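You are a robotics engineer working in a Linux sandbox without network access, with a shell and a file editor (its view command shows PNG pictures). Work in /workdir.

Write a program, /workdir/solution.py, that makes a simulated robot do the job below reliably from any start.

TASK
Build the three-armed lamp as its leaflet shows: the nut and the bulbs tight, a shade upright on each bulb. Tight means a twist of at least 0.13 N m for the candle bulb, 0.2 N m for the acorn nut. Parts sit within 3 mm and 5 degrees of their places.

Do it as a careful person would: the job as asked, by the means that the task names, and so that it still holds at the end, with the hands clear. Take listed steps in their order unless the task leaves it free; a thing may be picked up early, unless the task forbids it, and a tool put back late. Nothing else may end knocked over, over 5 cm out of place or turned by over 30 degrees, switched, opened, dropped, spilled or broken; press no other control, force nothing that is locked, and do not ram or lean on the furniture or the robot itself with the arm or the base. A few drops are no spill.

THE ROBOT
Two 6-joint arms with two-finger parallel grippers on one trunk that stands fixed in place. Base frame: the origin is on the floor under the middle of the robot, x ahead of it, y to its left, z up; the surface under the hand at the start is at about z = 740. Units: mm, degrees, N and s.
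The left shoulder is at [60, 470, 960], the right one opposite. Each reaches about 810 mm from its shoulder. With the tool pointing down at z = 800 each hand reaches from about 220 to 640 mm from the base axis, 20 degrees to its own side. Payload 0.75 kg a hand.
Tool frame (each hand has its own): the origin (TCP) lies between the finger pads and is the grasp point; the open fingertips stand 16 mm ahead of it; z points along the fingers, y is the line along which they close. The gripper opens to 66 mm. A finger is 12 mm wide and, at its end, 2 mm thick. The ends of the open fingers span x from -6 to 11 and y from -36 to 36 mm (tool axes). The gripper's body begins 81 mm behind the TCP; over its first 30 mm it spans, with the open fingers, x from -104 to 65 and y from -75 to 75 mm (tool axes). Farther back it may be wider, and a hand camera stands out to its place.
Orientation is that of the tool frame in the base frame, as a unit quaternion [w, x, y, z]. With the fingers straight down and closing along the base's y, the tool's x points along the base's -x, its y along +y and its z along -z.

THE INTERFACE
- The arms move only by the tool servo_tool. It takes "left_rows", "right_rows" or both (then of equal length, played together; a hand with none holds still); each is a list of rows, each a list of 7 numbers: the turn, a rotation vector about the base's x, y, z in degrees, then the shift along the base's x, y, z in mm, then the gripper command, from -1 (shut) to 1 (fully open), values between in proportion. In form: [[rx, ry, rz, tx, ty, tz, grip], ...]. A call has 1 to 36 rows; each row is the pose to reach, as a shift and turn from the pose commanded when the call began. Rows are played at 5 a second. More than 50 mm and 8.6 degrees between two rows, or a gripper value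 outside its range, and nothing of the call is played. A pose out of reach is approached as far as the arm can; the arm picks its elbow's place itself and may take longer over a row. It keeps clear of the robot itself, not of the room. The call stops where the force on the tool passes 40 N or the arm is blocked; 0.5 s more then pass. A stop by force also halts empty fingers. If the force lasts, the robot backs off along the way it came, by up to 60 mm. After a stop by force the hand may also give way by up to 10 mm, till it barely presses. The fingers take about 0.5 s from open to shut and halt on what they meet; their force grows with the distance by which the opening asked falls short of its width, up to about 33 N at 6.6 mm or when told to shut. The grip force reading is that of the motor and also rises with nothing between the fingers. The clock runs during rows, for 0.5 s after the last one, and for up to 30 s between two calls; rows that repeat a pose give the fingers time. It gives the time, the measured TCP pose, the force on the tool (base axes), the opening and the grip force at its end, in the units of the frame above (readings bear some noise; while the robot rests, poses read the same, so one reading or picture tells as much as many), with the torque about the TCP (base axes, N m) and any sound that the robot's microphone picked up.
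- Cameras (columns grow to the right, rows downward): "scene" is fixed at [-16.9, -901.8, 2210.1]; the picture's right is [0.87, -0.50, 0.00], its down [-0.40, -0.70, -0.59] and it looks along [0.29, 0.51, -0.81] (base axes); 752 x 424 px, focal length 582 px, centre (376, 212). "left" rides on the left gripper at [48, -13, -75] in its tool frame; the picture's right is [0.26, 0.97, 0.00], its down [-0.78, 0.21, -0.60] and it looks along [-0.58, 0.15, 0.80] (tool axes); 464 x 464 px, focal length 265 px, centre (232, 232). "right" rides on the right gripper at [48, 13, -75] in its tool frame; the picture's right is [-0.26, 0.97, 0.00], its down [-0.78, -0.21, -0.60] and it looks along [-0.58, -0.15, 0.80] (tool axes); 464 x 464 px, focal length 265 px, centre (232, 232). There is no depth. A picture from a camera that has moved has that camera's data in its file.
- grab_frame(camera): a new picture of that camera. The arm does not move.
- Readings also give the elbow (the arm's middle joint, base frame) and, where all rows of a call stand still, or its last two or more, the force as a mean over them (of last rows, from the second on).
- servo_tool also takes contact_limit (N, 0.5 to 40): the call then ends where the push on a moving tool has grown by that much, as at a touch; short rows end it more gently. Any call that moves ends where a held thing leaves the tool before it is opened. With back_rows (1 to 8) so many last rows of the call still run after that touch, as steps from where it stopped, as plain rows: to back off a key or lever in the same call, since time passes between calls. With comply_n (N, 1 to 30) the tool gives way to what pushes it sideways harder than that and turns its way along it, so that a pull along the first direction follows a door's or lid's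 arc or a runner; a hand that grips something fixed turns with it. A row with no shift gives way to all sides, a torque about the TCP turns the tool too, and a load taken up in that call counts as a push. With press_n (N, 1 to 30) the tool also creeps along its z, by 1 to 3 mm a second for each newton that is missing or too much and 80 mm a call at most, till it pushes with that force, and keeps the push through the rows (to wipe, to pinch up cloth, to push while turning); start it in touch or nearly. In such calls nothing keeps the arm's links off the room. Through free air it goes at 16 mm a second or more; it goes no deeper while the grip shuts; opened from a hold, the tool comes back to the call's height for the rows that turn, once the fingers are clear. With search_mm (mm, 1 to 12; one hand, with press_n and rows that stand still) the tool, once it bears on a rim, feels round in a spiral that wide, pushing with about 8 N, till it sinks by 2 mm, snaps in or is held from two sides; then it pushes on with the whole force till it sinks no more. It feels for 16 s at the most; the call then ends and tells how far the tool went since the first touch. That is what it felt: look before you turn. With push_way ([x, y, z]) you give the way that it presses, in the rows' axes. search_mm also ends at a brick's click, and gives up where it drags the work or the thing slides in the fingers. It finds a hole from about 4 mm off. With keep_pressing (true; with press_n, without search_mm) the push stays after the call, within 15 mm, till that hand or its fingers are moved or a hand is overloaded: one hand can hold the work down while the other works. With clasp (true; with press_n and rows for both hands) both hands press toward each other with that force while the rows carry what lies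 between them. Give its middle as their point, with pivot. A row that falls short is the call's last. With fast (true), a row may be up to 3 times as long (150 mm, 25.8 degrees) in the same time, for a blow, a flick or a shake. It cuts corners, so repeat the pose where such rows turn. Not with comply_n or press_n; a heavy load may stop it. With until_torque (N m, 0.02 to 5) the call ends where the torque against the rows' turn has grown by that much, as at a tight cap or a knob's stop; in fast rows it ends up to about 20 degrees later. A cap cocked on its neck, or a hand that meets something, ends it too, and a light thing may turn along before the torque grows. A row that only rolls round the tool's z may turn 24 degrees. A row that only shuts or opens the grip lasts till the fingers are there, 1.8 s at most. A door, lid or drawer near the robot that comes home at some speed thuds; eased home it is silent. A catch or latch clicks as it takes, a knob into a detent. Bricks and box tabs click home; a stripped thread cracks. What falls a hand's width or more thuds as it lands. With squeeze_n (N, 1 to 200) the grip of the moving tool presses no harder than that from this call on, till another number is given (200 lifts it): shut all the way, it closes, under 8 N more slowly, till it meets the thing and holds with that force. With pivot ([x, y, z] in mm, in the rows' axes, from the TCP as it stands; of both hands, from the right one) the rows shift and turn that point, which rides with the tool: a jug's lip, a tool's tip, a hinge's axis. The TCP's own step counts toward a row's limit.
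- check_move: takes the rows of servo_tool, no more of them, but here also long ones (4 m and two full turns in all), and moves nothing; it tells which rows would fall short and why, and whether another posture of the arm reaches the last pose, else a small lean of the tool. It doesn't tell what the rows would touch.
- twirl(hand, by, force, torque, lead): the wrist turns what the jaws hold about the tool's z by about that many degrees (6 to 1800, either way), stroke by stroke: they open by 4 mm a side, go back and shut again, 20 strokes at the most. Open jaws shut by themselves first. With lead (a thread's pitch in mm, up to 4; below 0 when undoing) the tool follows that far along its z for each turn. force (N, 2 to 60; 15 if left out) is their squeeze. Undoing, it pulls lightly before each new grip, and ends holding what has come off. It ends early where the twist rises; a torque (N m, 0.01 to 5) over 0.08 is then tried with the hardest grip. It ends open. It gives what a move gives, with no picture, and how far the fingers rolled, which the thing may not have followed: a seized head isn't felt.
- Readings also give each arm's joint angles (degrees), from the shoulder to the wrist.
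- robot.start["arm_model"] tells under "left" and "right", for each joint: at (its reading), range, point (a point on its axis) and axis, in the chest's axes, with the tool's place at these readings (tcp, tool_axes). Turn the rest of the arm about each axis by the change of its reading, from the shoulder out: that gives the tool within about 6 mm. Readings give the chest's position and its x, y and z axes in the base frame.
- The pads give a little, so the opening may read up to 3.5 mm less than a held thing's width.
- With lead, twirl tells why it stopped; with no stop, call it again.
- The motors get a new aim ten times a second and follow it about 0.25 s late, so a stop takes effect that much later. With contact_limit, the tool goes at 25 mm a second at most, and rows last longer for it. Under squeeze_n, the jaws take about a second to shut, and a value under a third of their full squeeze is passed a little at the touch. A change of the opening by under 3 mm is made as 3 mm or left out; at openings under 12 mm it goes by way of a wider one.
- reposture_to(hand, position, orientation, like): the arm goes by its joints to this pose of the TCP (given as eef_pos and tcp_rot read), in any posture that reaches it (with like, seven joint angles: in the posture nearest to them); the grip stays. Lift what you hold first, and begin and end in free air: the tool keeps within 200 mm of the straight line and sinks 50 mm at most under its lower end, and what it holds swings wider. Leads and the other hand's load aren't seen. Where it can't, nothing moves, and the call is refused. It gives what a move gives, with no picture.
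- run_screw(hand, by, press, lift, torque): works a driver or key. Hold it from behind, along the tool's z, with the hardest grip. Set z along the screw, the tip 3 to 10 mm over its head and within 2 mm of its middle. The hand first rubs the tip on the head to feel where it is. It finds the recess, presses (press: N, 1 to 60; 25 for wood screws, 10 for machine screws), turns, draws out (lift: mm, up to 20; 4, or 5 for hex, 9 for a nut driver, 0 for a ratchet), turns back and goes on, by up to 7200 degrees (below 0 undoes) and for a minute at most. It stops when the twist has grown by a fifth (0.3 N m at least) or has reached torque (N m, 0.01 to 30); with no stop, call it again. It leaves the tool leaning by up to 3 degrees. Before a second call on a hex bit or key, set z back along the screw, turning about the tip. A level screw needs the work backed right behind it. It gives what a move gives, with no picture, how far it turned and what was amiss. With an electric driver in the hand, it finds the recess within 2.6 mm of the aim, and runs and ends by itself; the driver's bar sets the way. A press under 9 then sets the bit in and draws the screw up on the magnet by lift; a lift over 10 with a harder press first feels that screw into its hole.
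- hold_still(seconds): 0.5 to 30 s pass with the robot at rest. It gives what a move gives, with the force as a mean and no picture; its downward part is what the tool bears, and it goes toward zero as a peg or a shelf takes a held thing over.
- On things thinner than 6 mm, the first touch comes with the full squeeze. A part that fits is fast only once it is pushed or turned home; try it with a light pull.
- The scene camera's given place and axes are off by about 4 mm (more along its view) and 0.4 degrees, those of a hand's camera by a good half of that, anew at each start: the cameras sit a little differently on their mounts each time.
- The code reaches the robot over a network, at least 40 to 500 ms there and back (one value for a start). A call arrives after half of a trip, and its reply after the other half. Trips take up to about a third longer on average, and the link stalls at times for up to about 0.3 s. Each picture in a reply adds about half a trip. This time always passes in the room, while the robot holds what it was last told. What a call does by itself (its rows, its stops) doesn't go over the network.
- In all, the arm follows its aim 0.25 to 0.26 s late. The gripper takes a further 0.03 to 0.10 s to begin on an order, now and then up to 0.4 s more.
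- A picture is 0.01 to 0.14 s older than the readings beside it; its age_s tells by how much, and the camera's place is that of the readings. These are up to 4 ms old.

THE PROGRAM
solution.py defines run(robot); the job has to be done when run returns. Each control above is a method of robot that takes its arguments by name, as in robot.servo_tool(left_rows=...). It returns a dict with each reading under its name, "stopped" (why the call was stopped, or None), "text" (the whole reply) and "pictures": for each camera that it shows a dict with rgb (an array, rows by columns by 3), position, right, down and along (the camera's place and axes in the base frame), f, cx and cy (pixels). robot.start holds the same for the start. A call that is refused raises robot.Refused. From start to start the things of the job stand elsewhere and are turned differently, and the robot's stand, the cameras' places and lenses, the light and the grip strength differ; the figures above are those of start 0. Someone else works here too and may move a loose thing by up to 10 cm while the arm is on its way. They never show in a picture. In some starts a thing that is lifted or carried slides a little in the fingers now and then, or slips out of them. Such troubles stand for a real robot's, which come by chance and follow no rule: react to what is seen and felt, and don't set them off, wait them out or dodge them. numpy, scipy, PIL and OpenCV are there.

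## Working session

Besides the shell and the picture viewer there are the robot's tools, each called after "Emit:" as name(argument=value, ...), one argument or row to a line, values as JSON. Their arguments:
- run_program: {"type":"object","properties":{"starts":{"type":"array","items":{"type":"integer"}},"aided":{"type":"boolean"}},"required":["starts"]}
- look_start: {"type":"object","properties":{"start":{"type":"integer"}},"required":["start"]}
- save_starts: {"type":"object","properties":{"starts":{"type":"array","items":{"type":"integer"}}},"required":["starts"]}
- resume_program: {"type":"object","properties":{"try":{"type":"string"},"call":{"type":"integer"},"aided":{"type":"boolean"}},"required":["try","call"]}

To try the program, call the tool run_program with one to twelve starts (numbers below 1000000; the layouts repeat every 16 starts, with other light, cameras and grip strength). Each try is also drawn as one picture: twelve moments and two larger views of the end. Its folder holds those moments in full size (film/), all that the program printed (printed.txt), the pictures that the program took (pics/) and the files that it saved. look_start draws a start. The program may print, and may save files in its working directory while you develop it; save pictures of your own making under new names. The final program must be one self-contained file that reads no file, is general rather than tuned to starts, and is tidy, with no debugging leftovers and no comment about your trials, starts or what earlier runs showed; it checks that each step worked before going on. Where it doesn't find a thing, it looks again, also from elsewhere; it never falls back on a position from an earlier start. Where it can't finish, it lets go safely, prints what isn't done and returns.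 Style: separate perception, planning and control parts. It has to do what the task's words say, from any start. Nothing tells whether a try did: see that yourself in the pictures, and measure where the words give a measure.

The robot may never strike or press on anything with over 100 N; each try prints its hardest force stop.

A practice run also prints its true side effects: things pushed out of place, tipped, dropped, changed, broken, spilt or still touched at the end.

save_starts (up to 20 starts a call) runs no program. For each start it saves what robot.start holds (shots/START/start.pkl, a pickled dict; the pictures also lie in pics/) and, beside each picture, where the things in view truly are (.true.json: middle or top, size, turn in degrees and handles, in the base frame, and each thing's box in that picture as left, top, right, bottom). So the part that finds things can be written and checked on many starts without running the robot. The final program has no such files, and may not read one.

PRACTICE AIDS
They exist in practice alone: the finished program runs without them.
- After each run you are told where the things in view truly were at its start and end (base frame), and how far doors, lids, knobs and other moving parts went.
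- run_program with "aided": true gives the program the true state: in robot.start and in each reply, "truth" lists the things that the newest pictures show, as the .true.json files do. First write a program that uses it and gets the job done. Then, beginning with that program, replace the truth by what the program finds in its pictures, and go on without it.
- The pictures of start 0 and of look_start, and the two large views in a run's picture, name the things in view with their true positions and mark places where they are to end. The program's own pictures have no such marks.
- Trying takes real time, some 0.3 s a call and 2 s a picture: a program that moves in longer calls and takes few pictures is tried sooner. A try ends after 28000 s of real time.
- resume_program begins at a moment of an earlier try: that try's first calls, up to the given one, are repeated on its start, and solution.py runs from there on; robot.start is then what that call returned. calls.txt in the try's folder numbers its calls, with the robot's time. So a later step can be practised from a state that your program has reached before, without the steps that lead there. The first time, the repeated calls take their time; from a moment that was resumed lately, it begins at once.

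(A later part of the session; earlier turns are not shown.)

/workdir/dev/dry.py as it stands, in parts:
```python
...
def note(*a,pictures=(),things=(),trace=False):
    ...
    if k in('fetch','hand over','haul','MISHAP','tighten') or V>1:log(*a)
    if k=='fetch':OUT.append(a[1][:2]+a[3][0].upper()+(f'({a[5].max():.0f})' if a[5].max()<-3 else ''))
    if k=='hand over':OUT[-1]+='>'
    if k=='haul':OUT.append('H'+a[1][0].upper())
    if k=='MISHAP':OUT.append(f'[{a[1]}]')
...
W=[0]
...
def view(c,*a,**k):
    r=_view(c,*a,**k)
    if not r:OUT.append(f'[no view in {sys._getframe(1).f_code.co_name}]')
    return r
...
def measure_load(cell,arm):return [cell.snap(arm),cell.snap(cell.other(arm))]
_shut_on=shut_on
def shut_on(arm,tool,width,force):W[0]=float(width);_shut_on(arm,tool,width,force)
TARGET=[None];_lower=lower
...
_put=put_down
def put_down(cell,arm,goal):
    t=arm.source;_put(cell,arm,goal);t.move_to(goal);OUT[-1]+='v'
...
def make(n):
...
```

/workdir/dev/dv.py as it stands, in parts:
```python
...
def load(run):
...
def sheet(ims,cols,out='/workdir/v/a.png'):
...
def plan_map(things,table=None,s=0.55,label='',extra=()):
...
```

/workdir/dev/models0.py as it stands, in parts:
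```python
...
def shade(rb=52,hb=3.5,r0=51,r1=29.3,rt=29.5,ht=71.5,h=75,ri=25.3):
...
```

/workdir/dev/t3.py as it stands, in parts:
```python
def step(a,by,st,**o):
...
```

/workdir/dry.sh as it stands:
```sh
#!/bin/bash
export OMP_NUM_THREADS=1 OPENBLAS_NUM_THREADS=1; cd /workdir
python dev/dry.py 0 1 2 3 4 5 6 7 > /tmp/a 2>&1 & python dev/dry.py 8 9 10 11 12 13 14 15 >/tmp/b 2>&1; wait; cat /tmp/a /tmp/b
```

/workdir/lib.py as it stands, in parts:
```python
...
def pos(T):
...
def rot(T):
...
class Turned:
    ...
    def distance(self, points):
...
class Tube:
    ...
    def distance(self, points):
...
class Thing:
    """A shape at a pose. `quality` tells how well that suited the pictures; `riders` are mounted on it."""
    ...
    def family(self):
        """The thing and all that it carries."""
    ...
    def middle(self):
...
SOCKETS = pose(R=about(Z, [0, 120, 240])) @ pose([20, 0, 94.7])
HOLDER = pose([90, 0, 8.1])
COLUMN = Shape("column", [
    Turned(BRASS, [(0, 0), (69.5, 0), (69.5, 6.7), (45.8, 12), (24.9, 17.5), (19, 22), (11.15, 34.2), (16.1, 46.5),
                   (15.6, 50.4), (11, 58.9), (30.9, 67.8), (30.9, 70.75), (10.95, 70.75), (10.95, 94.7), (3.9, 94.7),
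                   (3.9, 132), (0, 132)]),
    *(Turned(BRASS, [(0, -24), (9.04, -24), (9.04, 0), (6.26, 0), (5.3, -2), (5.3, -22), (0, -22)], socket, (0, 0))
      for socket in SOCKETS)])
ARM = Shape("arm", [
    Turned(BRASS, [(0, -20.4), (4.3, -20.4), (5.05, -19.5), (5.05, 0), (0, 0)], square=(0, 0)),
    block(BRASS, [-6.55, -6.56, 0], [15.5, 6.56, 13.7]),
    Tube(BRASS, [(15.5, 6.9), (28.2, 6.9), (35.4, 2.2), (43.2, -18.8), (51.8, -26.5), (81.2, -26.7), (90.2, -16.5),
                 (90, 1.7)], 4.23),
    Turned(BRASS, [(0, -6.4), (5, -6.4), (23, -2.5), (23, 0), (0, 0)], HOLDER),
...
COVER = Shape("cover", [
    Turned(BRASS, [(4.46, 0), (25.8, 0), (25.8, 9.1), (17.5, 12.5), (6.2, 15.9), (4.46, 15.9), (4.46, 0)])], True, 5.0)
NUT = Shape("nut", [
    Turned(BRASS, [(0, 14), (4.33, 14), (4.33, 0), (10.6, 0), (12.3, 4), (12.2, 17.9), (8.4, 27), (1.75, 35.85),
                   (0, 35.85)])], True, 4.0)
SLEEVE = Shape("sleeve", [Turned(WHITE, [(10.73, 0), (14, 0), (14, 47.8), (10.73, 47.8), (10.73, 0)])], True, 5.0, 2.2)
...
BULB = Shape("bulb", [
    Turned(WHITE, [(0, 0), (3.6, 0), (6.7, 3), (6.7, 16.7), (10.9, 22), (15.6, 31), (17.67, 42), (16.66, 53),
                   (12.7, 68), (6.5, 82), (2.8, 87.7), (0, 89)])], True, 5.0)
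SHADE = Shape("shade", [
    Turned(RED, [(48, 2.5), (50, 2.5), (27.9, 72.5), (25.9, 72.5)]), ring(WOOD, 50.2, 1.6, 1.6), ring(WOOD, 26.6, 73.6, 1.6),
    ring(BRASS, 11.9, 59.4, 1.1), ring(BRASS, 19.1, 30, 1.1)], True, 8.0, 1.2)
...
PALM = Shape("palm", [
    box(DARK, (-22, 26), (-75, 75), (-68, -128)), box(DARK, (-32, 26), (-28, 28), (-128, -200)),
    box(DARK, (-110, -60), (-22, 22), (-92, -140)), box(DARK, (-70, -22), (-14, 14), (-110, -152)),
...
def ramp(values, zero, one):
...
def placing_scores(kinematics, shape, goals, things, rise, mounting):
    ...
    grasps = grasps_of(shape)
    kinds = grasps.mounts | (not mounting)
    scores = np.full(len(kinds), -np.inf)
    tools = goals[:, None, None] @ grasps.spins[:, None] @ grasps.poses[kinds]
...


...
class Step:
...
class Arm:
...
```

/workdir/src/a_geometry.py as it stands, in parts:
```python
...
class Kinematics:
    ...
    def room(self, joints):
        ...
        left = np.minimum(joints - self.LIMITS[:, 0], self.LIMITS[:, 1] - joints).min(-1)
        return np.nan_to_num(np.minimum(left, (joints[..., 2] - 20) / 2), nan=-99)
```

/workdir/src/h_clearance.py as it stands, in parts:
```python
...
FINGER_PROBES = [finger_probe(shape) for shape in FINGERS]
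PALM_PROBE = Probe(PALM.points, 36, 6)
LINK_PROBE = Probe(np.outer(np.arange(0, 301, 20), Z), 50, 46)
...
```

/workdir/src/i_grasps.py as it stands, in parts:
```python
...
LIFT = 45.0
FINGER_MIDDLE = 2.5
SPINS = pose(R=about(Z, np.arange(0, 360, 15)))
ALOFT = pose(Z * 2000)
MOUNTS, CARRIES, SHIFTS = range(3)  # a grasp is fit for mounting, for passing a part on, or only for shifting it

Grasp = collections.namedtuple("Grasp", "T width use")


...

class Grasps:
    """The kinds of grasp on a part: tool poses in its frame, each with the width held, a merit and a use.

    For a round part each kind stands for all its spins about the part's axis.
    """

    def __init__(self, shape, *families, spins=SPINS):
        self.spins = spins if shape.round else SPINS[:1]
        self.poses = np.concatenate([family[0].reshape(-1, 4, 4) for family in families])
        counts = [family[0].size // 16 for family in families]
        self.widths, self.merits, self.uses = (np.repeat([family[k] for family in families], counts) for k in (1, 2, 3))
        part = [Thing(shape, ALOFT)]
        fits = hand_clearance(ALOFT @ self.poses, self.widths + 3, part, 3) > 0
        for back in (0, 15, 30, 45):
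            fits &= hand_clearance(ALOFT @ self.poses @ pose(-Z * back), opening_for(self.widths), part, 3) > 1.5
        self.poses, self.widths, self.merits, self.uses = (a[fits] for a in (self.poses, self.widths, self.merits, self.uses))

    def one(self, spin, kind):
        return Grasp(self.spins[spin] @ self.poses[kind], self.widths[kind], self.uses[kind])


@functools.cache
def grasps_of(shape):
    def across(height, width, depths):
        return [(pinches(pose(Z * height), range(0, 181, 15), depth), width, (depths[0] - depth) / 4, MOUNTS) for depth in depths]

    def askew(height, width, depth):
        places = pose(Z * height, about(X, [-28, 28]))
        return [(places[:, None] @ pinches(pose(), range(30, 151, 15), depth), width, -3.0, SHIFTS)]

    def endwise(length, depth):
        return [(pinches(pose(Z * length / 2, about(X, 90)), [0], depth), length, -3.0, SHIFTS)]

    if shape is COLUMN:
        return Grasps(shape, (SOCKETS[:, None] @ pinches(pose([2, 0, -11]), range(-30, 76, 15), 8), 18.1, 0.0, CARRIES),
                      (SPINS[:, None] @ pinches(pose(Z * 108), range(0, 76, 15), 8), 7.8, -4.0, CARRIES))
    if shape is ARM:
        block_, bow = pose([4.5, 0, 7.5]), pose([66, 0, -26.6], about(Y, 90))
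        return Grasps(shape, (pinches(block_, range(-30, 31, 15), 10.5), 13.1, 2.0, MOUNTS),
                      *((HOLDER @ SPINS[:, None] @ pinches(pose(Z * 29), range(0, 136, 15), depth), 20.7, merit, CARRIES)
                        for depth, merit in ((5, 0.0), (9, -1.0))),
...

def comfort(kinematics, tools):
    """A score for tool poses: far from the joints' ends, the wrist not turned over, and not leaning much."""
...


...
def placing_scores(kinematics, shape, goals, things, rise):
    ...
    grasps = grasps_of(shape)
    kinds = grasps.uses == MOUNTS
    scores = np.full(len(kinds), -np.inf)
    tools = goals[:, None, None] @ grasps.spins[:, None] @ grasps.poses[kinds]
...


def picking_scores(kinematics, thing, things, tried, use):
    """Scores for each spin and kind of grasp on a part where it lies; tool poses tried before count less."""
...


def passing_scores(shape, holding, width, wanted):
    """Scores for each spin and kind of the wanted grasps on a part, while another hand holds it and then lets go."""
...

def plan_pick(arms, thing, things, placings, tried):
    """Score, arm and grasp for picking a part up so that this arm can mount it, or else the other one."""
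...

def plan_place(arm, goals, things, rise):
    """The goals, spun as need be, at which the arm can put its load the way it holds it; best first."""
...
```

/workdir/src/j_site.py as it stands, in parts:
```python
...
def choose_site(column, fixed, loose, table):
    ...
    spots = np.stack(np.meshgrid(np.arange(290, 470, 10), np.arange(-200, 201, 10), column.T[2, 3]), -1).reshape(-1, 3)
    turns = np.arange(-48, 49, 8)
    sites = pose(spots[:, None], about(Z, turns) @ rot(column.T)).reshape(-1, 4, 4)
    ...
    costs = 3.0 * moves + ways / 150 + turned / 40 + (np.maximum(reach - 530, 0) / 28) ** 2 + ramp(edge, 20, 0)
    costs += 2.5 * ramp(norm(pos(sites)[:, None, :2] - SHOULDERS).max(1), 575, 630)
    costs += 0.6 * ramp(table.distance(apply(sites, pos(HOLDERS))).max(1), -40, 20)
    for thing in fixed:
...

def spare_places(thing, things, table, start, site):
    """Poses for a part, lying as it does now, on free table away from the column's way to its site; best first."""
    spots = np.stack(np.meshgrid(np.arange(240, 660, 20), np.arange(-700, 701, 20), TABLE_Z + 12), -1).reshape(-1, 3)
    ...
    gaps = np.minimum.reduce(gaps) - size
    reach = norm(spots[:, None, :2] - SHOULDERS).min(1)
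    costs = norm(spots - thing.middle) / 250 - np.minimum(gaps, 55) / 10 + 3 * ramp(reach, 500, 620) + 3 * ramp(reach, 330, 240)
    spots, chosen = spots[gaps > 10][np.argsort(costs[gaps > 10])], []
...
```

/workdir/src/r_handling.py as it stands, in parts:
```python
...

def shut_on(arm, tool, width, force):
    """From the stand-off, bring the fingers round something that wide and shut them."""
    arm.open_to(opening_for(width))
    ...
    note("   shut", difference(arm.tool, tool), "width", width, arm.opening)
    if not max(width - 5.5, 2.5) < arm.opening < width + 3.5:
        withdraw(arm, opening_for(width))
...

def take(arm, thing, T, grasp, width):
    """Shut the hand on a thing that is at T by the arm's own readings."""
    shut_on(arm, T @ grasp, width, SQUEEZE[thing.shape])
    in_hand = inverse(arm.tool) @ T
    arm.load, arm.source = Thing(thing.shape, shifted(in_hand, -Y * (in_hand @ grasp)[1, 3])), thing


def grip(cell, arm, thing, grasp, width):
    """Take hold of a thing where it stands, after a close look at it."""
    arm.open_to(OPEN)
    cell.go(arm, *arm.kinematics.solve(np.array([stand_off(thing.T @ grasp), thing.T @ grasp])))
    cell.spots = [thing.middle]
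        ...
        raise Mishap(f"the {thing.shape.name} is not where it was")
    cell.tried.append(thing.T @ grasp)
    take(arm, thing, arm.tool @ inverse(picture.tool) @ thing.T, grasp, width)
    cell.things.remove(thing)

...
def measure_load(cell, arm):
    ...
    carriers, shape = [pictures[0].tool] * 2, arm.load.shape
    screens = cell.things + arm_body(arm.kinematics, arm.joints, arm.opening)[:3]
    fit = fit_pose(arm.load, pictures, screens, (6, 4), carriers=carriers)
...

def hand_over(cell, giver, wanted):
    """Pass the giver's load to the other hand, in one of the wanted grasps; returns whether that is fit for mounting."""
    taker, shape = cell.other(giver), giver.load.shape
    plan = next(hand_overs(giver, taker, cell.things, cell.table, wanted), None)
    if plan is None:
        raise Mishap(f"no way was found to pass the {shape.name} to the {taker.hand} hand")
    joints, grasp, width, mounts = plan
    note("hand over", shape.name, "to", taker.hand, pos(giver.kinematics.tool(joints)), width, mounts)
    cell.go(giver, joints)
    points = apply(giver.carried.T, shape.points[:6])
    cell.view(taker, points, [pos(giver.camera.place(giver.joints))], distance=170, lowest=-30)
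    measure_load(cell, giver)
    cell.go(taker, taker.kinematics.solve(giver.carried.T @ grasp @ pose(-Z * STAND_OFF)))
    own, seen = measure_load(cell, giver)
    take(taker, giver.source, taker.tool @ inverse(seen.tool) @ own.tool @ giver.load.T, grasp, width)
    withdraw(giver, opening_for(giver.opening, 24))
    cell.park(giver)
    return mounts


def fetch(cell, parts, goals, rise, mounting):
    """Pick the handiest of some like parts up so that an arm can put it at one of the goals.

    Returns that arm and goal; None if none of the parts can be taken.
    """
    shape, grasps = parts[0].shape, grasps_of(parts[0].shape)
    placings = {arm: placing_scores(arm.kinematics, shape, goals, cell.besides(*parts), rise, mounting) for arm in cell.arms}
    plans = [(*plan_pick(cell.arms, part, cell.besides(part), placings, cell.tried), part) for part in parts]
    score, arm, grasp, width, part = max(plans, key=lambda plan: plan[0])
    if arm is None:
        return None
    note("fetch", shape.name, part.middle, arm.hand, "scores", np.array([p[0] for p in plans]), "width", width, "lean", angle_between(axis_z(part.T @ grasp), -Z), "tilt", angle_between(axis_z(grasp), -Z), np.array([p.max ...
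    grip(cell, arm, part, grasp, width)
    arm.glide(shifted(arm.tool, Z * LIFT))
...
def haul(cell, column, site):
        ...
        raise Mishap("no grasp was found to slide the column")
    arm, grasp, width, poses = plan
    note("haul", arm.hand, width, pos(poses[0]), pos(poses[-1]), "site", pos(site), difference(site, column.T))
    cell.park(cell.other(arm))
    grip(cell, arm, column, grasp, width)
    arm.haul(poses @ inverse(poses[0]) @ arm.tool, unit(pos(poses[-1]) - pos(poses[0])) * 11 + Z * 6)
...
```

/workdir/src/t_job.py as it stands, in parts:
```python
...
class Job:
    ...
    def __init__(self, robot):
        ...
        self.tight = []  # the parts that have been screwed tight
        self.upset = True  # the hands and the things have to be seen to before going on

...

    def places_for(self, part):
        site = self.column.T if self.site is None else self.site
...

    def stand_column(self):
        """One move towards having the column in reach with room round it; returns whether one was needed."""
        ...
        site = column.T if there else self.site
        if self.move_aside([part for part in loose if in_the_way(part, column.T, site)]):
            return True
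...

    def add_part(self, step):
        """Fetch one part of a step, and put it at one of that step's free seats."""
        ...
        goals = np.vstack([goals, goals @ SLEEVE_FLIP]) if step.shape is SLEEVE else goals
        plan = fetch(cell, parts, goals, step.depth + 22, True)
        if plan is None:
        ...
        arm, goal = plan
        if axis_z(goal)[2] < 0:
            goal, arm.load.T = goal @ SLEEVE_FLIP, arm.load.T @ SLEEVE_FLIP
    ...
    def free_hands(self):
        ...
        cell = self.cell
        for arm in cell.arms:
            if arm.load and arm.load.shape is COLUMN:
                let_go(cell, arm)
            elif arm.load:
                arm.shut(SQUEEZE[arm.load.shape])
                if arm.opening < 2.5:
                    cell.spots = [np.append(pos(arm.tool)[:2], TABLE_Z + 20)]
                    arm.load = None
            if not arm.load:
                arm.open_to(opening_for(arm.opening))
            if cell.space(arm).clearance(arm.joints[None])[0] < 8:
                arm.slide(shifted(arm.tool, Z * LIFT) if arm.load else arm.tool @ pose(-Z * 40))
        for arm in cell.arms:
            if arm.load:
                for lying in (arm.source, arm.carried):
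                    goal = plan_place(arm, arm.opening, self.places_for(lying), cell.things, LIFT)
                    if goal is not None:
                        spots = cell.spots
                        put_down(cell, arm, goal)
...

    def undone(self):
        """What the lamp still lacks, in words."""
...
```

```bash
cd /workdir && python - <<'EOF'
s=open('src/r_handling.py').read()
s=s.replace('''def shut_on(arm, tool, width, force):
    """From the stand-off, bring the fingers round something that wide and shut them."""''','''def shut_on(arm, tool, width, force, give=5.5):
    """From the stand-off, bring the fingers round something that wide, or up to `give` less, and shut them."""''')
s=s.replace("if not max(width - 5.5, 2.5) <","if not max(width - give, 2.5) <")
s=s.replace('''def take(arm, thing, T, grasp, width):
    """Shut the hand on a thing that is at T by the arm's own readings."""
    shut_on(arm, T @ grasp, width, SQUEEZE[thing.shape])
    in_hand = inverse(arm.tool) @ T
    arm.load, arm.source = Thing(thing.shape, shifted(in_hand, -Y * (in_hand @ grasp)[1, 3])), thing
''','''def take(arm, thing, T, grasp):
    """Shut the hand on a thing that is at T by the arm's own readings."""
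    shut_on(arm, T @ grasp.T, grasp.width, SQUEEZE[thing.shape], 15 if grasp.use == SHIFTS else 5.5)
    in_hand = inverse(arm.tool) @ T
    arm.load, arm.source = Thing(thing.shape, shifted(in_hand, -Y * (in_hand @ grasp.T)[1, 3])), thing
''')
s=s.replace("def grip(cell, arm, thing, grasp, width):","def grip(cell, arm, thing, grasp):")
s=s.replace("np.array([stand_off(thing.T @ grasp), thing.T @ grasp])","np.array([stand_off(thing.T @ grasp.T), thing.T @ grasp.T])")
s=s.replace("cell.tried.append(thing.T @ grasp)","cell.tried.append(thing.T @ grasp.T)")
s=s.replace("@ thing.T, grasp, width)\n    cell.things.remove","@ thing.T, grasp)\n    cell.things.remove")
s=s.replace("screens = cell.things + arm_body(arm.kinematics, arm.joints, arm.opening)[:3]","screens = cell.things + hand_body(arm.tool, arm.opening)")
old=s[s.index("def hand_over("):s.index("def put_down(")]
new='''def hand_over(cell, giver, wanted):
    """Pass the giver's load to the other hand, in one of the wanted grasps; returns that grasp."""
    taker, shape = cell.other(giver), giver.load.shape
    joints, grasp = next(hand_overs(giver, taker, cell.things, cell.table, wanted), (None, None))
    if grasp is None:
        raise Mishap(f"no way was found to pass the {shape.name} to the {taker.hand} hand")
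    note("hand over", shape.name, "to", taker.hand, pos(giver.kinematics.tool(joints)), grasp.width, grasp.use)
    cell.go(giver, joints)
    points = apply(giver.carried.T, shape.points[:6])
    cell.view(taker, points, [pos(giver.camera.place(giver.joints))], distance=170, lowest=-30)
    measure_load(cell, giver)
    cell.go(taker, taker.kinematics.solve(giver.carried.T @ grasp.T @ pose(-Z * STAND_OFF)))
    own, seen = measure_load(cell, giver)
    take(taker, giver.source, taker.tool @ inverse(seen.tool) @ own.tool @ giver.load.T, grasp)
    withdraw(giver, opening_for(giver.opening))
    cell.park(giver)
    return grasp


def fetch(cell, arm, part, grasp, goals, rise):
    """Pick a part up, and pass it on till a hand holds it as one of the goals needs; returns that arm and goal."""
    grasps = grasps_of(part.shape)
    grip(cell, arm, part, grasp)
    arm.glide(shifted(arm.tool, Z * LIFT))
    for _ in range(3):
        for goal in plan_place(arm, goals, cell.things, rise) if grasp.use == MOUNTS else ():
            return arm, goal
        wanted = placing_scores(cell.other(arm).kinematics, part.shape, goals, cell.things, rise)
        grasp, arm = hand_over(cell, arm, wanted + grasps.merits), cell.other(arm)
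    raise Mishap(f"no way was found to put the {part.shape.name} in its place")


'''
s=s.replace(old,new)
s=s.replace("    arm, grasp, width, poses = plan\n    note(\"haul\", arm.hand, width,","    arm, grasp, poses = plan\n    note(\"haul\", arm.hand, grasp.width,")
s=s.replace("grip(cell, arm, column, grasp, width)","grip(cell, arm, column, grasp)")
open('src/r_handling.py','w').write(s)

s=open('src/j_site.py').read()
s=s.replace('''def spare_places(thing, things, table, start, site):
    """Poses for a part, lying as it does now, on free table away from the column's way to its site; best first."""''','''def spare_places(thing, things, table, start, site, shoulders):
    """Poses for a part, lying as it does now, on free table handy to one of the shoulders; best first.

    They keep clear of the column's way from its start to its site.
    """''')
s=s.replace("reach = norm(spots[:, None, :2] - SHOULDERS).min(1)\n    costs = norm(spots - thing","reach = norm(spots[:, None, :2] - shoulders).min(1)\n    costs = norm(spots - thing")
s=s.replace("3 * ramp(reach, 500, 620) + 3 * ramp(reach, 330, 240)","6 * ramp(reach, 480, 720) + 3 * ramp(reach, 380, 260)")
s=s.replace('''    costs += 0.6 * ramp(table.distance''','''    for shade in (thing for thing in loose if thing.shape is SHADE):
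        shoulder = SHOULDERS[norm(SHOULDERS - shade.middle[:2]).argmin()]
        costs += ramp(norm(apply(sites, pos(HOLDERS))[..., :2] - shoulder).max(1), 660, 720)
    costs += 0.6 * ramp(table.distance''')
open('src/j_site.py','w').write(s)

s=open('src/t_job.py').read()
old=s[s.index("    def places_for(self, part):"):s.index("    def stand_column(self):")]
new='''    def places_for(self, part, shoulders=SHOULDERS):
        site = self.column.T if self.site is None else self.site
        return spare_places(part, self.cell.besides(part), self.cell.table, self.column.T, site, shoulders)

    def shift_one(self, parts, shoulders=SHOULDERS):
        """Carry the handiest of these parts to a free place; returns whether any could be taken."""
        cell = self.cell
        plans = [(*plan_shift(cell.arms, part, cell.besides(part), self.places_for(part, shoulders), cell.tried), part)
                 for part in parts if self.shifted.count(part) < 3]
        score, arm, grasp, place, part = max(plans, key=lambda plan: plan[0], default=[None] * 5)
        if arm is None:
            return False
        note("fetch", part.shape.name, part.middle, arm.hand, "scores", np.array([p[0] for p in plans]), "width", grasp.width, "lean", angle_between(axis_z(part.T @ grasp.T), -Z), "shift to", pos(place))
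        self.shifted.append(part)
        grip(cell, arm, part, grasp)
        arm.glide(shifted(arm.tool, Z * LIFT))
        put_down(cell, arm, place)
        return True

'''
s=s.replace(old,new)
s=s.replace("        self.upset = True  #","        self.shifted = []  # the parts that have been carried to another place on the table, once for each time\n        self.upset = True  #")
s=s.replace("if self.move_aside([part for part in loose if in_the_way","if self.shift_one([part for part in loose if in_the_way")
old=s[s.index("        plan = fetch(cell, parts, goals"):s.index("        if axis_z(goal)[2] < 0:")]
new='''        rise = step.depth + 22
        placings = {arm: placing_scores(arm.kinematics, step.shape, goals, cell.besides(*parts), rise) for arm in cell.arms}
        plans = [(*plan_pick(cell.arms, part, cell.besides(part), placings, cell.tried), part) for part in parts]
        score, arm, grasp, part = max(plans, key=lambda plan: plan[0])
        if score < -12 and self.make_handy(parts, [arm for arm in cell.arms if np.isfinite(placings[arm].max())]):
            return
        if arm is None:
            raise Mishap(f"no grasp was found for the {step.shape.name}")
        note("fetch", part.shape.name, part.middle, arm.hand, "scores", np.array([p[0] for p in plans]), "width", grasp.width, "lean", angle_between(axis_z(part.T @ grasp.T), -Z), "tilt", angle_between(axis_z(grasp.T), -Z), np.array([p.max() for p in placings.values()]))
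        arm, goal = fetch(cell, arm, part, grasp, goals, rise)
'''
s=s.replace(old,new)
s=s.replace('''    def add_part(self, step):''','''    def make_handy(self, parts, arms):
        """Shift one of these parts nearer to the arms, or else what crowds them; returns whether anything was shifted."""
        near = [other for other in self.loose if other not in parts
                and min(other.distance(apply(part.T, part.shape.points), 70).min() for part in parts) < 70]
        return bool(arms) and self.shift_one(parts, [arm.kinematics.shoulder[:2] for arm in arms]) or self.shift_one(near)

    def add_part(self, step):''')
old=s[s.index("        for arm in cell.arms:\n            if arm.load:\n                for lying"):s.index("    def undone(self):")]
new='''        for arm in cell.arms:
            if arm.load:
                self.unload(arm)

    def unload(self, arm):
        """Put an arm's load on the table: as it lay before, or else as low as the hand can hold it."""
        cell, held = self.cell, arm.carried
        leans = [turn_onto(axis_z(arm.tool), way) for way in -heading(np.arange(0, 360, 45), 40)] + [np.eye(3)]
        ways = [arm.source] + [Thing(held.shape, pose(pos(held.T), lean @ rot(held.T))) for lean in leans]
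        for lying in sorted(ways, key=lambda way: resting_height(way) - 12 * (way is arm.source)):
            for place in plan_place(arm, self.places_for(lying), cell.things, LIFT):
                spots = cell.spots
                put_down(cell, arm, place)
                cell.spots += spots
                return
        raise Mishap(f"no place was found to put the {held.shape.name} down")

'''
s=s.replace(old,new)
open('src/t_job.py','w').write(s)

s=open('dev/dry.py').read()
s=s.replace("def shut_on(arm,tool,width,force):W[0]=float(width);_shut_on(arm,tool,width,force)","def shut_on(arm,tool,width,*a):W[0]=float(width);_shut_on(arm,tool,width,*a)")
s=s.replace("OUT.append(a[1][:2]+a[3][0].upper()+","OUT.append(a[1][:2]+a[3][0].upper()+('~' if a[7] in(31,38,40,35.9,47.8) else '')+")
open('dev/dry.py','w').write(s)
EOF
./build.sh dev/h.py; time ./dry.sh | sed 's/no view in/nv/g; s/no way was found/nw/g'
```

```text
0 33s 21 m 54 pics buLv coRv HL arL [nw for the left arm]v arL arL arLv arL(-4)> coR shRv [no grasp was found for the nut] [no grasp was found for the nut] [no grasp was found for the nut] [no grasp was found for the nut] [no grasp was found for the nut] [no grasp was found for the nut] UNDONE ['1 x nut', '3 x sleeve', '3 x bulb', '3 x shade']
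1 45s 49 m 162 pics coLv HL arL arL arL(-9)> coL nuL~(-3)v nuL slR slR slR buL buL buL> shR shR shR [nw for the right arm]v shR [nw for the right arm]v shR  
2 48s 47 m 152 pics shRv HR arL arL arL(-7)> coL nuR slR slR slR buL buL buL shR shR shR  
3 32s 46 m 158 pics arLv arLv HL arL arL arL(-3)> coR nuL slR slR slR buL buL buL> shR shR shR  
4 44s 52 m 160 pics coLv nuR~v buLv HR arL arL(-5)> arL(-8)> coL nuR slR slR slR buL buL buL shR shR shR  
5 32s 45 m 150 pics HR arL arL arL coR nuR slR slR slL buL buL buL> shR shR shR  
6 32s 53 m 158 pics slLv nuLv HL arL arL arL(-7)> coL nuL slR slL slL buL buL buL shR shR shR(-11)>  
7 27s 13 m 45 pics buLv arLv coLv HL arL arLv arLv arLv arLv arLv buLv buLv buLv buLv buLv buL~v buLv buLv [no grasp was found for the arm] [no grasp was found for the arm] [no grasp was found for the arm] [no grasp was found for the arm] [no grasp was found for the arm] [no grasp was found for the arm] UNDONE ['2 x arm', '1 x cover', '1 x nut', '3 x sleeve', '3 x bulb', '3 x shade']
8 31s 34 m 108 pics nuRv HL arL arL arL coR nuR slR slR slR buL buL [no grasp was found for the bulb] [no grasp was found for the bulb] [no grasp was found for the bulb] [no grasp was found for the bulb] [no grasp was found for the bulb] [no grasp was found for the bulb] UNDONE ['1 x bulb', '3 x shade']
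9 43s 53 m 164 pics arRv buLv coRv HR arR arL(-6)> arL(-9)> coR nuL(-7)> slR slR slL buL buL buL shR shR shR  
10 11s 6 m 23 pics arLv arLv arL arLv arLv arLv arLv arLv [no grasp was found for the arm] [no grasp was found for the arm] [no grasp was found for the arm] [no grasp was found for the arm] [no grasp was found for the arm] [no grasp was found for the arm] UNDONE ['2 x arm', '1 x cover', '1 x nut', '3 x sleeve', '3 x bulb', '3 x shade']
11 37s 51 m 158 pics slRv coLv HL arL arL(-5)> arL(-9)> coL nuR slR slR slR buL buL buL shR shR shR  
12 33s 45 m 148 pics slLv HR arL arL arL coR nuL slR slL slR buL buL buL shR shR shR  
13 40s 52 m 162 pics slLv buRv nuR~v HR arL arL(-4)> arL(-6)> coL nuR slR slL slR buL buR buL~(-5) [gap -1.3 in shut_on]v buL shR shR shR  
14 37s 52 m 162 pics buLv coRv HR arL arL(-5)> arL(-6)> coR nuR slR slR slR buL buL buL> shR shR shR  
15 33s 18 m 43 pics arLv coLv HL arLv arLv arLv arLv arLv arLv arR(-3)> buLv buLv buL~v coLv coLv [no grasp was found for the arm] [no grasp was found for the arm] [no grasp was found for the arm] [no grasp was found for the arm] [no grasp was found for the arm] [no grasp was found for the arm] UNDONE ['2 x arm', '1 x cover', '1 x nut', '3 x sleeve', '3 x bulb', '3 x shade']
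real	4m54.956s
user	9m13.107s
sys	0m4.398s
```

```bash
cd /workdir && cat > /tmp/d5.py <<'EOF'
__name__='x';exec(open('/workdir/dev/dry.py').read())
from dev.dv import plan_map,sheet
import dev.dv as dv
dv.ARM=ARM
ims=[]
def mh(job,parts,arms):
    c=job.cell;col=job.column;step=[s for s in STEPS if s.shape is parts[0].shape][0]
    print(n,' '.join(OUT),'| column',pos(col.T),'dist',norm(pos(col.T)[:2]-SHOULDERS),parts[0].shape.name,[p.middle for p in parts])
    for a,seat in step.free_seats(col):
        print('    seat',pos(a.T@seat),'az',azimuth((a.T@seat)[:3,0]).round(),[placing_scores(arm.kinematics,step.shape,(a.T@seat)[None],c.besides(*parts),step.depth+22).max().round(1) for arm in c.arms])
    for p in parts:print('    pick',[picking_scores(arm.kinematics,p,c.besides(p),[],SHIFTS).max().round(1) for arm in c.arms],'alone',[picking_scores(arm.kinematics,p,[],[],SHIFTS).max().round(1) for arm in c.arms])
    ims.append(plan_map(c.things,c.table,0.5,str(n)));raise SystemExit
Job.make_handy=mh
for n in map(int,sys.argv[1:]):
    job=make(n)
    try:job.work(KeyError)
    except SystemExit:pass
sheet(ims,2)
EOF
OMP_NUM_THREADS=1 python /tmp/d5.py 7 10 15 8 | sed 's/np.float64//g; s/array//g'
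```

```text
7 buLv arLv coLv HL arL | column [380.   150.   739.94] dist [452.55 697.71] arm [([718.76, 389.49, 755.06]), ([580.  , 580.  , 758.39])]
    seat [369.41 166.97 834.64] az 122.0 [(-0.2), (-inf)]
    seat [370.6  132.35 834.64] az -118.0 [(-0.2), (-inf)]
    pick [(-0.3), (-inf)] alone [(-0.3), (-inf)]
    pick [(2.2), (-inf)] alone [(2.2), (-inf)]
10 arLv | column [460.62 233.84 739.9 ] dist [465.05 809.87] arm [([684.91, 431.77, 784.18]), ([489.2 , 483.46, 759.38]), ([620.  , 600.  , 756.68])]
    seat [464.06 253.42 834.63] az 80.0 [(-0.2), (-inf)]
    seat [441.74 226.93 834.58] az -160.0 [(-0.2), (-inf)]
    seat [475.84 220.85 834.6 ] az -40.0 [(-0.2), (-inf)]
    pick [(3.6), (-inf)] alone [(3.6), (-inf)]
    pick [(1.9), (-inf)] alone [(4.0), (-inf)]
    pick [(1.9), (-inf)] alone [(1.9), (-inf)]
15 arLv coLv HL | column [390.   180.   739.88] dist [439.32 728.97] arm [([542.44, 360.58, 771.21]), ([669.91, 319.44, 763.02]), ([440.  , 600.  , 757.96])]
    seat [409.81 182.72 834.58] az 8.0 [(-0.2), (-inf)]
    seat [377.74 195.8  834.58] az 128.0 [(-0.2), (-inf)]
    seat [382.45 161.48 834.58] az -112.0 [(-0.2), (-inf)]
    pick [(2.6), (-inf)] alone [(4.0), (-inf)]
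    pick [(-0.4), (-inf)] alone [(2.2), (-inf)]
    pick [(4.0), (-inf)] alone [(4.0), (-inf)]
8 nuRv HL arL arL arL coR nuR slR slR slR buL buL | column [340.    20.   739.92] dist [530.   564.36] bulb [([635.61,  -8.54, 757.24])]
    seat [416.59 -58.95 884.72] az -46.0 [(3.6), (4.0)]
    pick [(-inf), (-inf)] alone [(-inf), (-inf)]
```

View /workdir/v/a.png

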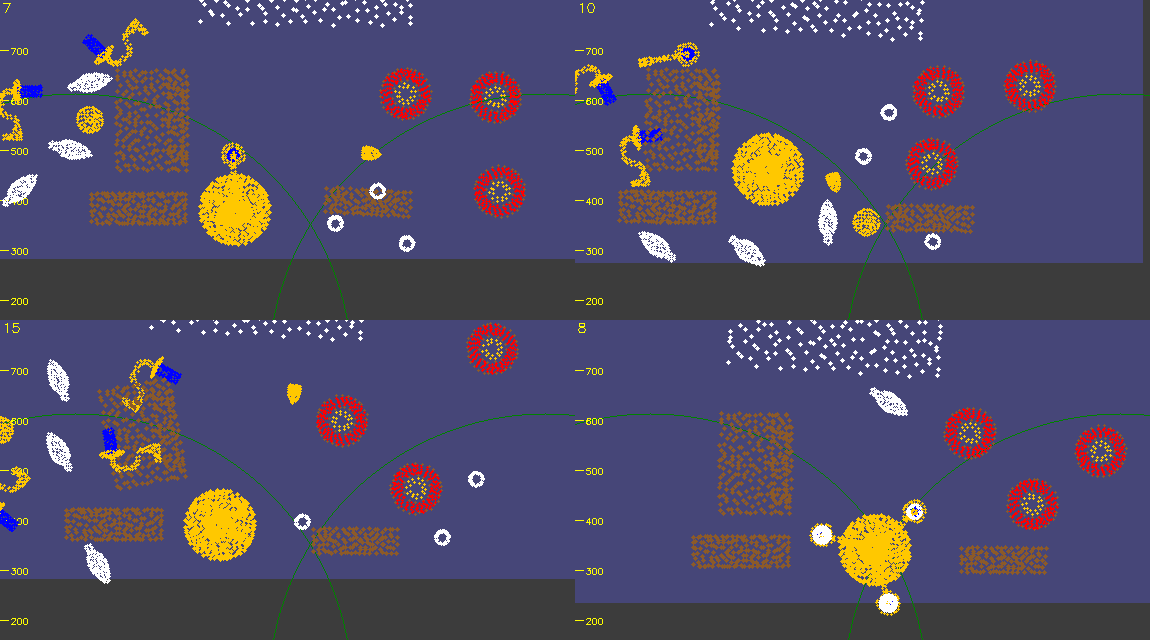

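```bash
cd /workdir && cat > /tmp/d6.py <<'EOF'
__name__='x';exec(open('/workdir/dev/dry.py').read())
rng=np.random.default_rng(0)
for n,shape,H,Wd in ((8,BULB,(38,48),36),(13,BULB,(38,48),36),(0,NUT,(9,14),26),(15,NUT,(9,14),26),(1,NUT,(9,14),26)):
    job=make(n);c=job.cell;p=max([t for t in job.loose if t.shape is shape],key=lambda t:norm(t.middle[:2]-SHOULDERS).min())
    N=200000;tilt=rng.uniform(15,165,N);sk=rng.uniform(-30,30,N);sp=rng.uniform(0,360,N);d=rng.uniform(5,13,N);h=rng.uniform(*H,N);sg=rng.choice([-1,1],N)
    G=pose(R=about(Z,sp))@pose(np.outer(h,Z),about(X,sk))@pose(R=frame(-heading(0,90-tilt),np.outer(sg,Y)))@pose(np.c_[np.full(N,-2.5),0*d,-d])
    T=p.T@G;print(n,shape.name,p.middle,axis_z(p.T),[(t.shape.name,round(t.distance(apply(p.T,shape.points),99).min())) for t in c.besides(p) if t.distance(apply(p.T,shape.points),99).min()<99])
    for arm in c.arms:
        k=arm.kinematics;r=np.nonzero((k.room(k.solve(T))>1)&(axis_z(T)[:,2]<-0.4))[0]
        if not len(r):continue
        w=Wd+np.abs(sk)*0.15+12
        g=hand_clearance(T[r],w[r],[],8);g2=hand_clearance(T[r],w[r],[t for t in c.besides(p) if t.shape is not COLUMN],8)
        print('  ',arm.hand,len(r),'table>0',(g>0).sum(),'>2',(g>2).sum(),'all>2',(g2>2).sum(),'noskew',((g>0)&(abs(sk[r])<5)).sum())
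        for i in np.argsort(-g2)[:3]:j=r[i];print('      gap',g2[i].round(1),'tilt,skew,depth,h',np.array([tilt[j],sk[j],d[j],h[j]]),'lean',angle_between(axis_z(T[j]),-Z).round(),'room',k.room(k.solve(T[j])).round(1))
EOF
OMP_NUM_THREADS=1 python /tmp/d6.py
```

```text
8 bulb [635.6  -8.5 757.2] [-0.5 -0.8 -0.2] [('leaflet', 25), ('column', 43), ('shade', 64)]
   right 372 table>0 37 >2 26 all>2 14 noskew 9
      gap 6.0 tilt,skew,depth,h [ 54.  -21.2  12.7  47.2] lean 51.0 room 2.1
      gap 5.7 tilt,skew,depth,h [51.5 -3.6 12.1 41.6] lean 53.0 room 1.3
      gap 5.6 tilt,skew,depth,h [53.1 -8.4 11.  47.2] lean 52.0 room 2.1
13 bulb [641.6  82.  757.9] [ 0.   1.  -0.2] [('leaflet', 87), ('column', 86), ('arm rack', 27), ('arm', 21), ('arm', 68)]
   left 5888 table>0 731 >2 427 all>2 1 noskew 84
      gap 2.9 tilt,skew,depth,h [89.4 26.3 12.6 39.4] lean 31.0 room 1.6
      gap 0.9 tilt,skew,depth,h [96.2 28.2 12.6 39.5] lean 40.0 room 2.7
      gap 0.6 tilt,skew,depth,h [98.9 29.  12.4 38.2] lean 40.0 room 1.6
0 nut [571.8  -8.9 753.4] [0.1 1.  0. ] [('column', 40), ('shade', 29)]
   left 5688 table>0 198 >2 97 all>2 97 noskew 5
      gap 7.0 tilt,skew,depth,h [46.6 23.3 12.7 11.7] lean 42.0 room 1.2
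      gap 6.9 tilt,skew,depth,h [49.4 30.  12.6 11.2] lean 41.0 room 4.3
      gap 6.9 tilt,skew,depth,h [51.7 29.1 11.9 12.8] lean 38.0 room 2.2
   right 9459 table>0 872 >2 459 all>2 33 noskew 132
      gap 5.6 tilt,skew,depth,h [111.6 -20.9  12.8   9.7] lean 26.0 room 1.0
      gap 4.3 tilt,skew,depth,h [106.5 -28.3  12.5  10.6] lean 25.0 room 1.1
      gap 4.2 tilt,skew,depth,h [116.3 -16.1  12.6  11.6] lean 31.0 room 5.7
15 nut [651.   32.1 753.5] [-1.   0.1 -0. ] [('leaflet', 75), ('column', 47), ('shade', 35)]
   left 15 table>0 1 >2 1 all>2 1 noskew 0
      gap 3.6 tilt,skew,depth,h [ 39.8 -16.8  12.5  12.8] lean 54.0 room 1.0
      gap -4.2 tilt,skew,depth,h [38.5  9.  12.9 13. ] lean 55.0 room 1.1
      gap -5.4 tilt,skew,depth,h [43.1 10.9 12.6 12.1] lean 53.0 room 1.1
1 nut [647.1 125.9 752.8] [-0.4 -0.9 -0. ] [('leaflet', 39), ('column', 76), ('arm rack', 83), ('arm', 46)]
   left 8149 table>0 16 >2 0 all>2 0 noskew 2
      gap -1.3 tilt,skew,depth,h [102.7 -28.7  12.4  12.9] lean 27.0 room 2.2
      gap -1.7 tilt,skew,depth,h [104.5 -23.9  12.1   9.5] lean 28.0 room 1.8
      gap -1.7 tilt,skew,depth,h [106.7 -21.   12.7  10.9] lean 30.0 room 2.3
```

```bash
cd /workdir && python - <<'EOF'
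s=open('src/i_grasps.py').read()
s=s.replace('''MOUNTS, CARRIES, SHIFTS = range(3)  # a grasp is fit for mounting, for passing a part on, or only for shifting it

Grasp = collections.namedtuple("Grasp", "T width use")
''','''
Grasp = collections.namedtuple("Grasp", "T width mounts give")
''')
old=s[s.index("class Grasps:"):s.index("def comfort(")]
new='''class Grasps:
    """The kinds of grasp on a part: tool poses in its frame, with widths, merits and whether they serve for mounting.

    For a round part each kind stands for all its spins about the part's axis. The jaws may shut by `give` more than a width.
    """

    def __init__(self, shape, *families, spins=SPINS, give=5.5):
        self.spins, self.give = spins if shape.round else SPINS[:1], give
        self.poses = np.concatenate([family[0].reshape(-1, 4, 4) for family in families])
        columns = [np.concatenate([np.resize(family[k], family[0].size // 16) for family in families]) for k in (1, 2, 3)]
        part = [Thing(shape, ALOFT)]
        fits = hand_clearance(ALOFT @ self.poses, columns[0] + 3, part, 3) > 0
        for back in (0, 15, 30, 45):
            fits &= hand_clearance(ALOFT @ self.poses @ pose(-Z * back), opening_for(columns[0]), part, 3) > 1.5
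        self.poses, self.widths, self.merits, self.mounts = (column[fits] for column in (self.poses, *columns))

    def one(self, spin, kind):
        return Grasp(self.spins[spin] @ self.poses[kind], self.widths[kind], self.mounts[kind], self.give)


@functools.cache
def grasps_of(shape):
    def across(height, width, depths):
        return [(pinches(pose(Z * height), range(0, 181, 15), depth), width, (depths[0] - depth) / 4, True) for depth in depths]

    if shape is COLUMN:
        return Grasps(shape, (SOCKETS[:, None] @ pinches(pose([2, 0, -11]), range(-30, 76, 15), 8), 18.1, 0.0, False),
                      (SPINS[:, None] @ pinches(pose(Z * 108), range(0, 76, 15), 8), 7.8, -4.0, False))
    if shape is ARM:
        block_, bow = pose([4.5, 0, 7.5]), pose([66, 0, -26.6], about(Y, 90))
        return Grasps(shape, (pinches(block_, range(-30, 31, 15), 10.5), 13.1, 2.0, True),
                      *((HOLDER @ SPINS[:, None] @ pinches(pose(Z * 29), range(0, 136, 15), depth), 20.7, merit, False)
                        for depth, merit in ((5, 0.0), (9, -1.0))),
                      (bow @ SPINS[:, None] @ pinches(pose(), range(60, 121, 15), 11), 8.5, -4.0, False))
    if shape is SHADE:
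        walls = {tilt: pose([25.4 - abs(tilt) / 50, tilt / 9, 73.6], about(Y, abs(tilt) / 10 - 17.5) @ about(Z, -90))
                 for tilt in range(-45, 46, 15)}
        return Grasps(shape, *((pinches(wall, [tilt], 4 + abs(tilt) / 11), 6.5, -(tilt / 30) ** 2, True) for tilt, wall in walls.items()),
                      spins=SPINS[[3, 4, 5, 11, 12, 13, 19, 20, 21]])
    return Grasps(shape, *{
        COVER: across(5.5, 51.6, (12.5,)) + across(7, 51.6, (12.5,)),
        NUT: across(12, 24.5, (6, 9)),
        SLEEVE: across(23.9, 28, (7, 10)),
        BULB: across(43, 35.3, (2, 6, 9))}[shape])


GIRTHS = {NUT: (13, 24.5, 6), SLEEVE: (23.9, 28, 11), BULB: (43, 35.3, 5)}  # height, width, and more width at 30 degrees askew


def far_grasps(thing, shoulder):
    """Fingertip grasps, only good for shifting, on a round part at the end of an arm's reach: askew or lengthwise."""
    (height, width, more), length = GIRTHS[thing.shape], 2 * thing.shape.middle[2]
    random, count = np.random.default_rng(4), 5000
    ways = heading(azimuth(thing.middle - shoulder) + random.uniform(-45, 45, count), random.uniform(-72, -33, count))
    turns = rot(thing.T).T @ frame(ways, np.cross(Z, ways)) @ about(Z, random.uniform(-35, 35, count))
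    skews = np.abs(90 - angle_between(turns[..., 1], Z))
    along = (skews > 80) & (length < 55)
    poses = pose(np.outer(np.where(along, length / 2, height), Z), turns) @ pose([-FINGER_MIDDLE, 0, -11.5])
    widths, kept = np.where(along, length + 1, width + more * skews / 30), along | (skews < 32)
    merits = -2 - np.where(along, 90 - skews, skews) / 10
    return Grasps(thing.shape, (poses[kept], widths[kept], merits[kept], False), spins=SPINS[:1], give=14)


'''
s=s.replace(old,new)
s=s.replace("    kinds = grasps.uses == MOUNTS\n","    kinds = grasps.mounts\n")
old=s[s.index("def picking_scores("):s.index("def passing_scores(")]
new='''def picking_scores(kinematics, thing, grasps, things, tried):
    """Scores for each spin and kind of grasp on a part where it lies; tool poses tried before count less."""
    tools = thing.T @ grasps.spins[:, None] @ grasps.poses
    scores = reach_scores(Space(kinematics, things, OPEN), tools, grasps.widths, LIFT) + grasps.merits
    for tool in tried:
        steps = difference(tools, tool)
        scores -= 3 * ramp(norm(steps[..., :3]) + norm(steps[..., 3:]), 50, 10)
    lifted = shifted(thing.T, np.outer([10, 20, 30, LIFT], Z))
    return scores - 8 * ramp(load_probe(thing.shape).clearance(lifted, things, 2).min(), 0, -3)


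'''
s=s.replace(old,new)
old=s[s.index("def plan_pick("):s.index("def plan_place(")]
new='''def taking_scores(shape, own, givers):
    """How welcome each kind of grasp is to a hand that takes a part over: to mount it, or else to pass it back.

    `own` and `givers` are the two hands' placing scores.
    """
    grasps = grasps_of(shape)
    if np.isfinite(own).any() or np.isinf(givers).all() or shape.round:
        return own + grasps.merits
    relays = np.where(grasps.mounts, -np.inf, grasps.merits) - PASSING
    return np.max([passing_scores(shape, grasps.poses[k], grasps.widths[k], relays + givers[k] + grasps.merits[k])[0]
                   for k in np.nonzero(np.isfinite(givers))[0]], 0)


def plan_pick(arms, thing, things, placings, tried):
    """Score, arm and grasp for picking a part up so that this arm can mount it, or else can pass it on."""
    grasps, best = grasps_of(thing.shape), (-np.inf, None, None)
    scores = {arm: picking_scores(arm.kinematics, thing, grasps, things, tried) for arm in arms}
    for arm in arms:
        totals = scores[arm] + placings[arm]
        if totals.max() > best[0]:
            best = totals.max(), arm, grasps.one(*np.unravel_index(totals.argmax(), totals.shape))
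    for arm, other in (arms, arms[::-1]):
        wanted = taking_scores(thing.shape, placings[other], placings[arm]) - PASSING
        for kind in np.argsort(-scores[arm].max(0))[:12 if thing.shape.round else 60]:
            if scores[arm][:, kind].max() + wanted.max() <= best[0]:
                break
            grasp = grasps.one(scores[arm][:, kind].argmax(), kind)
            total = scores[arm][:, kind].max() + passing_scores(thing.shape, grasp.T, grasp.width, wanted).max()
            if total > best[0]:
                best = total, arm, grasp
    return best


def plan_shift(arms, thing, things, places, tried):
    """Score, arm, grasp and place for carrying a part to one of these places, of which the first are best."""
    best, options = (-np.inf, None, None, None), [(arm, grasps_of(thing.shape)) for arm in arms]
    if thing.shape in GIRTHS:
        options += [(arm, far_grasps(thing, arm.kinematics.shoulder)) for arm in arms
                    if 560 < norm(thing.middle - arm.kinematics.shoulder) < 800]
    for arm, grasps in options if len(places) else ():
        scores = picking_scores(arm.kinematics, thing, grasps, things, tried)
        for spin, kind in zip(*np.unravel_index(np.argsort(-scores, axis=None)[:25], scores.shape)):
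            if scores[spin, kind] + 4 <= best[0]:
                break
            grasp = grasps.one(spin, kind)
            totals = reach_scores(Space(arm.kinematics, things, OPEN), places @ grasp.T, grasp.width, LIFT)
            totals += scores[spin, kind] - np.linspace(0, 3, len(places))
            if totals.max() > best[0]:
                best = totals.max(), arm, grasp, places[totals.argmax()]
    return best


'''
s=s.replace(old,new)
s=s.replace("FINGER_MIDDLE = 2.5\n","FINGER_MIDDLE = 2.5\nPASSING = 7.0  # what a hand-over takes off a plan's score\n")
open('src/i_grasps.py','w').write(s)

s=open('src/h_clearance.py').read()
s=s.replace("PALM_PROBE = Probe(PALM.points, 36, 6)","PALM_PROBE = Probe(PALM.points, 36, 4)")
open('src/h_clearance.py','w').write(s)
s=open('src/a_geometry.py').read()
s=s.replace("(joints[..., 2] - 20) / 2)","(joints[..., 2] - 18) / 2)")
open('src/a_geometry.py','w').write(s)

s=open('src/r_handling.py').read()
s=s.replace("15 if grasp.use == SHIFTS else 5.5","grasp.give").replace("grasp.width, grasp.use)","grasp.width, grasp.mounts)")
old=s[s.index("    grasps = grasps_of(part.shape)\n    grip("):s.index("def put_down(")]
new='''    grip(cell, arm, part, grasp)
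    arm.glide(shifted(arm.tool, Z * LIFT))
    for _ in range(4):
        for goal in plan_place(arm, goals, cell.things, rise) if grasp.mounts else ():
            return arm, goal
        placings = [placing_scores(hand.kinematics, part.shape, goals, cell.things, rise) for hand in (cell.other(arm), arm)]
        grasp, arm = hand_over(cell, arm, taking_scores(part.shape, *placings)), cell.other(arm)
    raise Mishap(f"no way was found to put the {part.shape.name} in its place")


'''
s=s.replace(old,new)
open('src/r_handling.py','w').write(s)

s=open('src/j_site.py').read()
old=s[s.index("    costs += 2.5 * ramp(norm(pos(sites)"):s.index("    costs += 0.6 * ramp(table.distance")]
new='''    farther = ramp(norm(pos(sites)[:, None, :2] - SHOULDERS).max(1), 560, 670)
    costs += farther * (2 + 1.5 * sum(thing.shape is ARM and axis_z(thing.T)[2] < 0.8 for thing in loose))
    for shade in (thing for thing in loose if thing.shape is SHADE):
        shoulder = SHOULDERS[norm(SHOULDERS - shade.middle[:2]).argmin()]
        costs += ramp(norm(apply(sites, pos(HOLDERS))[..., :2] - shoulder), 660, 720).sum(1)
'''
s=s.replace(old,new)
s=s.replace("turns = np.arange(-48, 49, 8)","turns = np.arange(-60, 61, 7.5)")
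open('src/j_site.py','w').write(s)
s=open('dev/dry.py').read()
s=s.replace("('~' if a[7] in(31,38,40,35.9,47.8) else '')","('~' if round(a[7],1)!=a[7] or a[7] in(36.85,48.8) else '')")
s=s.replace("if k=='haul':OUT.append('H'+a[1][0].upper())","if k=='haul':OUT.append('H'+a[1][0].upper()+str(a[6][:2].round().astype(int)))")
open('dev/dry.py','w').write(s)
EOF
./build.sh dev/h.py; time ./dry.sh | sed 's/no view in/nv/g; s/no way was found/nw/g'
```

```text
0 67s 52 m 160 pics buLv coRv HL[350  10] arL [nw for the left arm]v arL arL arLv arL> coR nuL~(-4)v nuL slR slL slR buL buL buL shR shR shR(-5)  
1 34s 47 m 154 pics coLv HL[360  10] arL arL arL(-7)> coL nuL~v nuL slR slR slR buL buL buL shR shR shR  
2 45s 45 m 152 pics shRv HR[330 -40] arL arL arL(-5)> coR nuR slR slR slR buL buL buL shR shR shR  
3 35s 48 m 154 pics arLv arLv HL[350  10] arL arL arL> coR nuL slR slR slR buL buL buL shR shR shR  
4 42s 53 m 160 pics nuL~v coLv buRv HR[320  30] arL arL(-3)> arL(-4)> coL nuL slR slR slR buR buL buL shR shR shR  
5 31s 44 m 150 pics HR[350  10] arL arL arL coR nuR slR slR slL buL buL buL> shR shR shR  
6 38s 53 m 164 pics slLv nuL~v HL[370  90] arL arL arL(-5)> coL nuL slR slL slL buL buL buL shR shR shRv shRv shRv shR(-14)>  
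7 77s 56 m 183 pics slRv buLv arLv coLv HL[360  70] arL arL(-5)> arLv arLv arLv buLv buLv buL~v buLv buLv coLv coLv arL(-12)>> coL nuR slR slR slR buL buL buL shR shR shRv shRv shRv [no grasp was found for the shade] [no grasp was found for the shade] [no grasp was found for the shade] [no grasp was found for the shade] [no grasp was found for the shade] [no grasp was found for the shade] UNDONE ['1 x shade']
8 37s 42 m 150 pics nuR~v HL[320  70] arL arL arL coR nuR slR slR slR buL buL buR~(-4)v buR shR shR shR  
9 46s 55 m 160 pics arRv buLv coRv HR[330 -10] arR arL(-4)> arL(-7)> coR nuL slR slR slL buL buL buL shR shR shR  
10 130s 62 m 181 pics buLv nuL~v HL[360 170] arLv arL arLv arLv arLv arLv arLv arLv slRv slLv arL(-13)>> arL(-13)>> coL nuL slL slR slR buL buL buL shR shR shRv shRv shRv [no grasp was found for the shade] [no grasp was found for the shade] [no grasp was found for the shade] [no grasp was found for the shade] [no grasp was found for the shade] [no grasp was found for the shade] UNDONE ['1 x shade']
11 40s 51 m 158 pics slRv coLv HL[360   0] arL arL> arL(-7)> coL nuR slR slR slR buL buL buL shR shR shR  
12 32s 45 m 148 pics slLv HR[320 -30] arL arL arL coR nuL slR slL slR buL buL buL shR shR shR  
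13 41s 50 m 162 pics slLv buRv nuRv HR[370 -30] arL arL> arL(-4)> coL nuR slR slR slL buL buR buL~v buL shR shR shR  
14 49s 50 m 160 pics buLv buRv coRv HR[330 -20] arL arL> arL(-4)> coR nuR slR slR slR buR buL buL shR shR shR  
15 72s 35 m 86 pics arLv slRv coLv HL[360  80] arL(-3)> arLv arLv arLv arLv arLv arLv buLv buLv buLv arL(-12)>> arL(-15)>> coL shRv [no grasp was found for the nut] [no grasp was found for the nut] [no grasp was found for the nut] [no grasp was found for the nut] [no grasp was found for the nut] [no grasp was found for the nut] UNDONE ['1 x nut', '3 x sleeve', '3 x bulb', '3 x shade']
real	7m29.822s
user	13m25.956s
sys	0m8.503s
```

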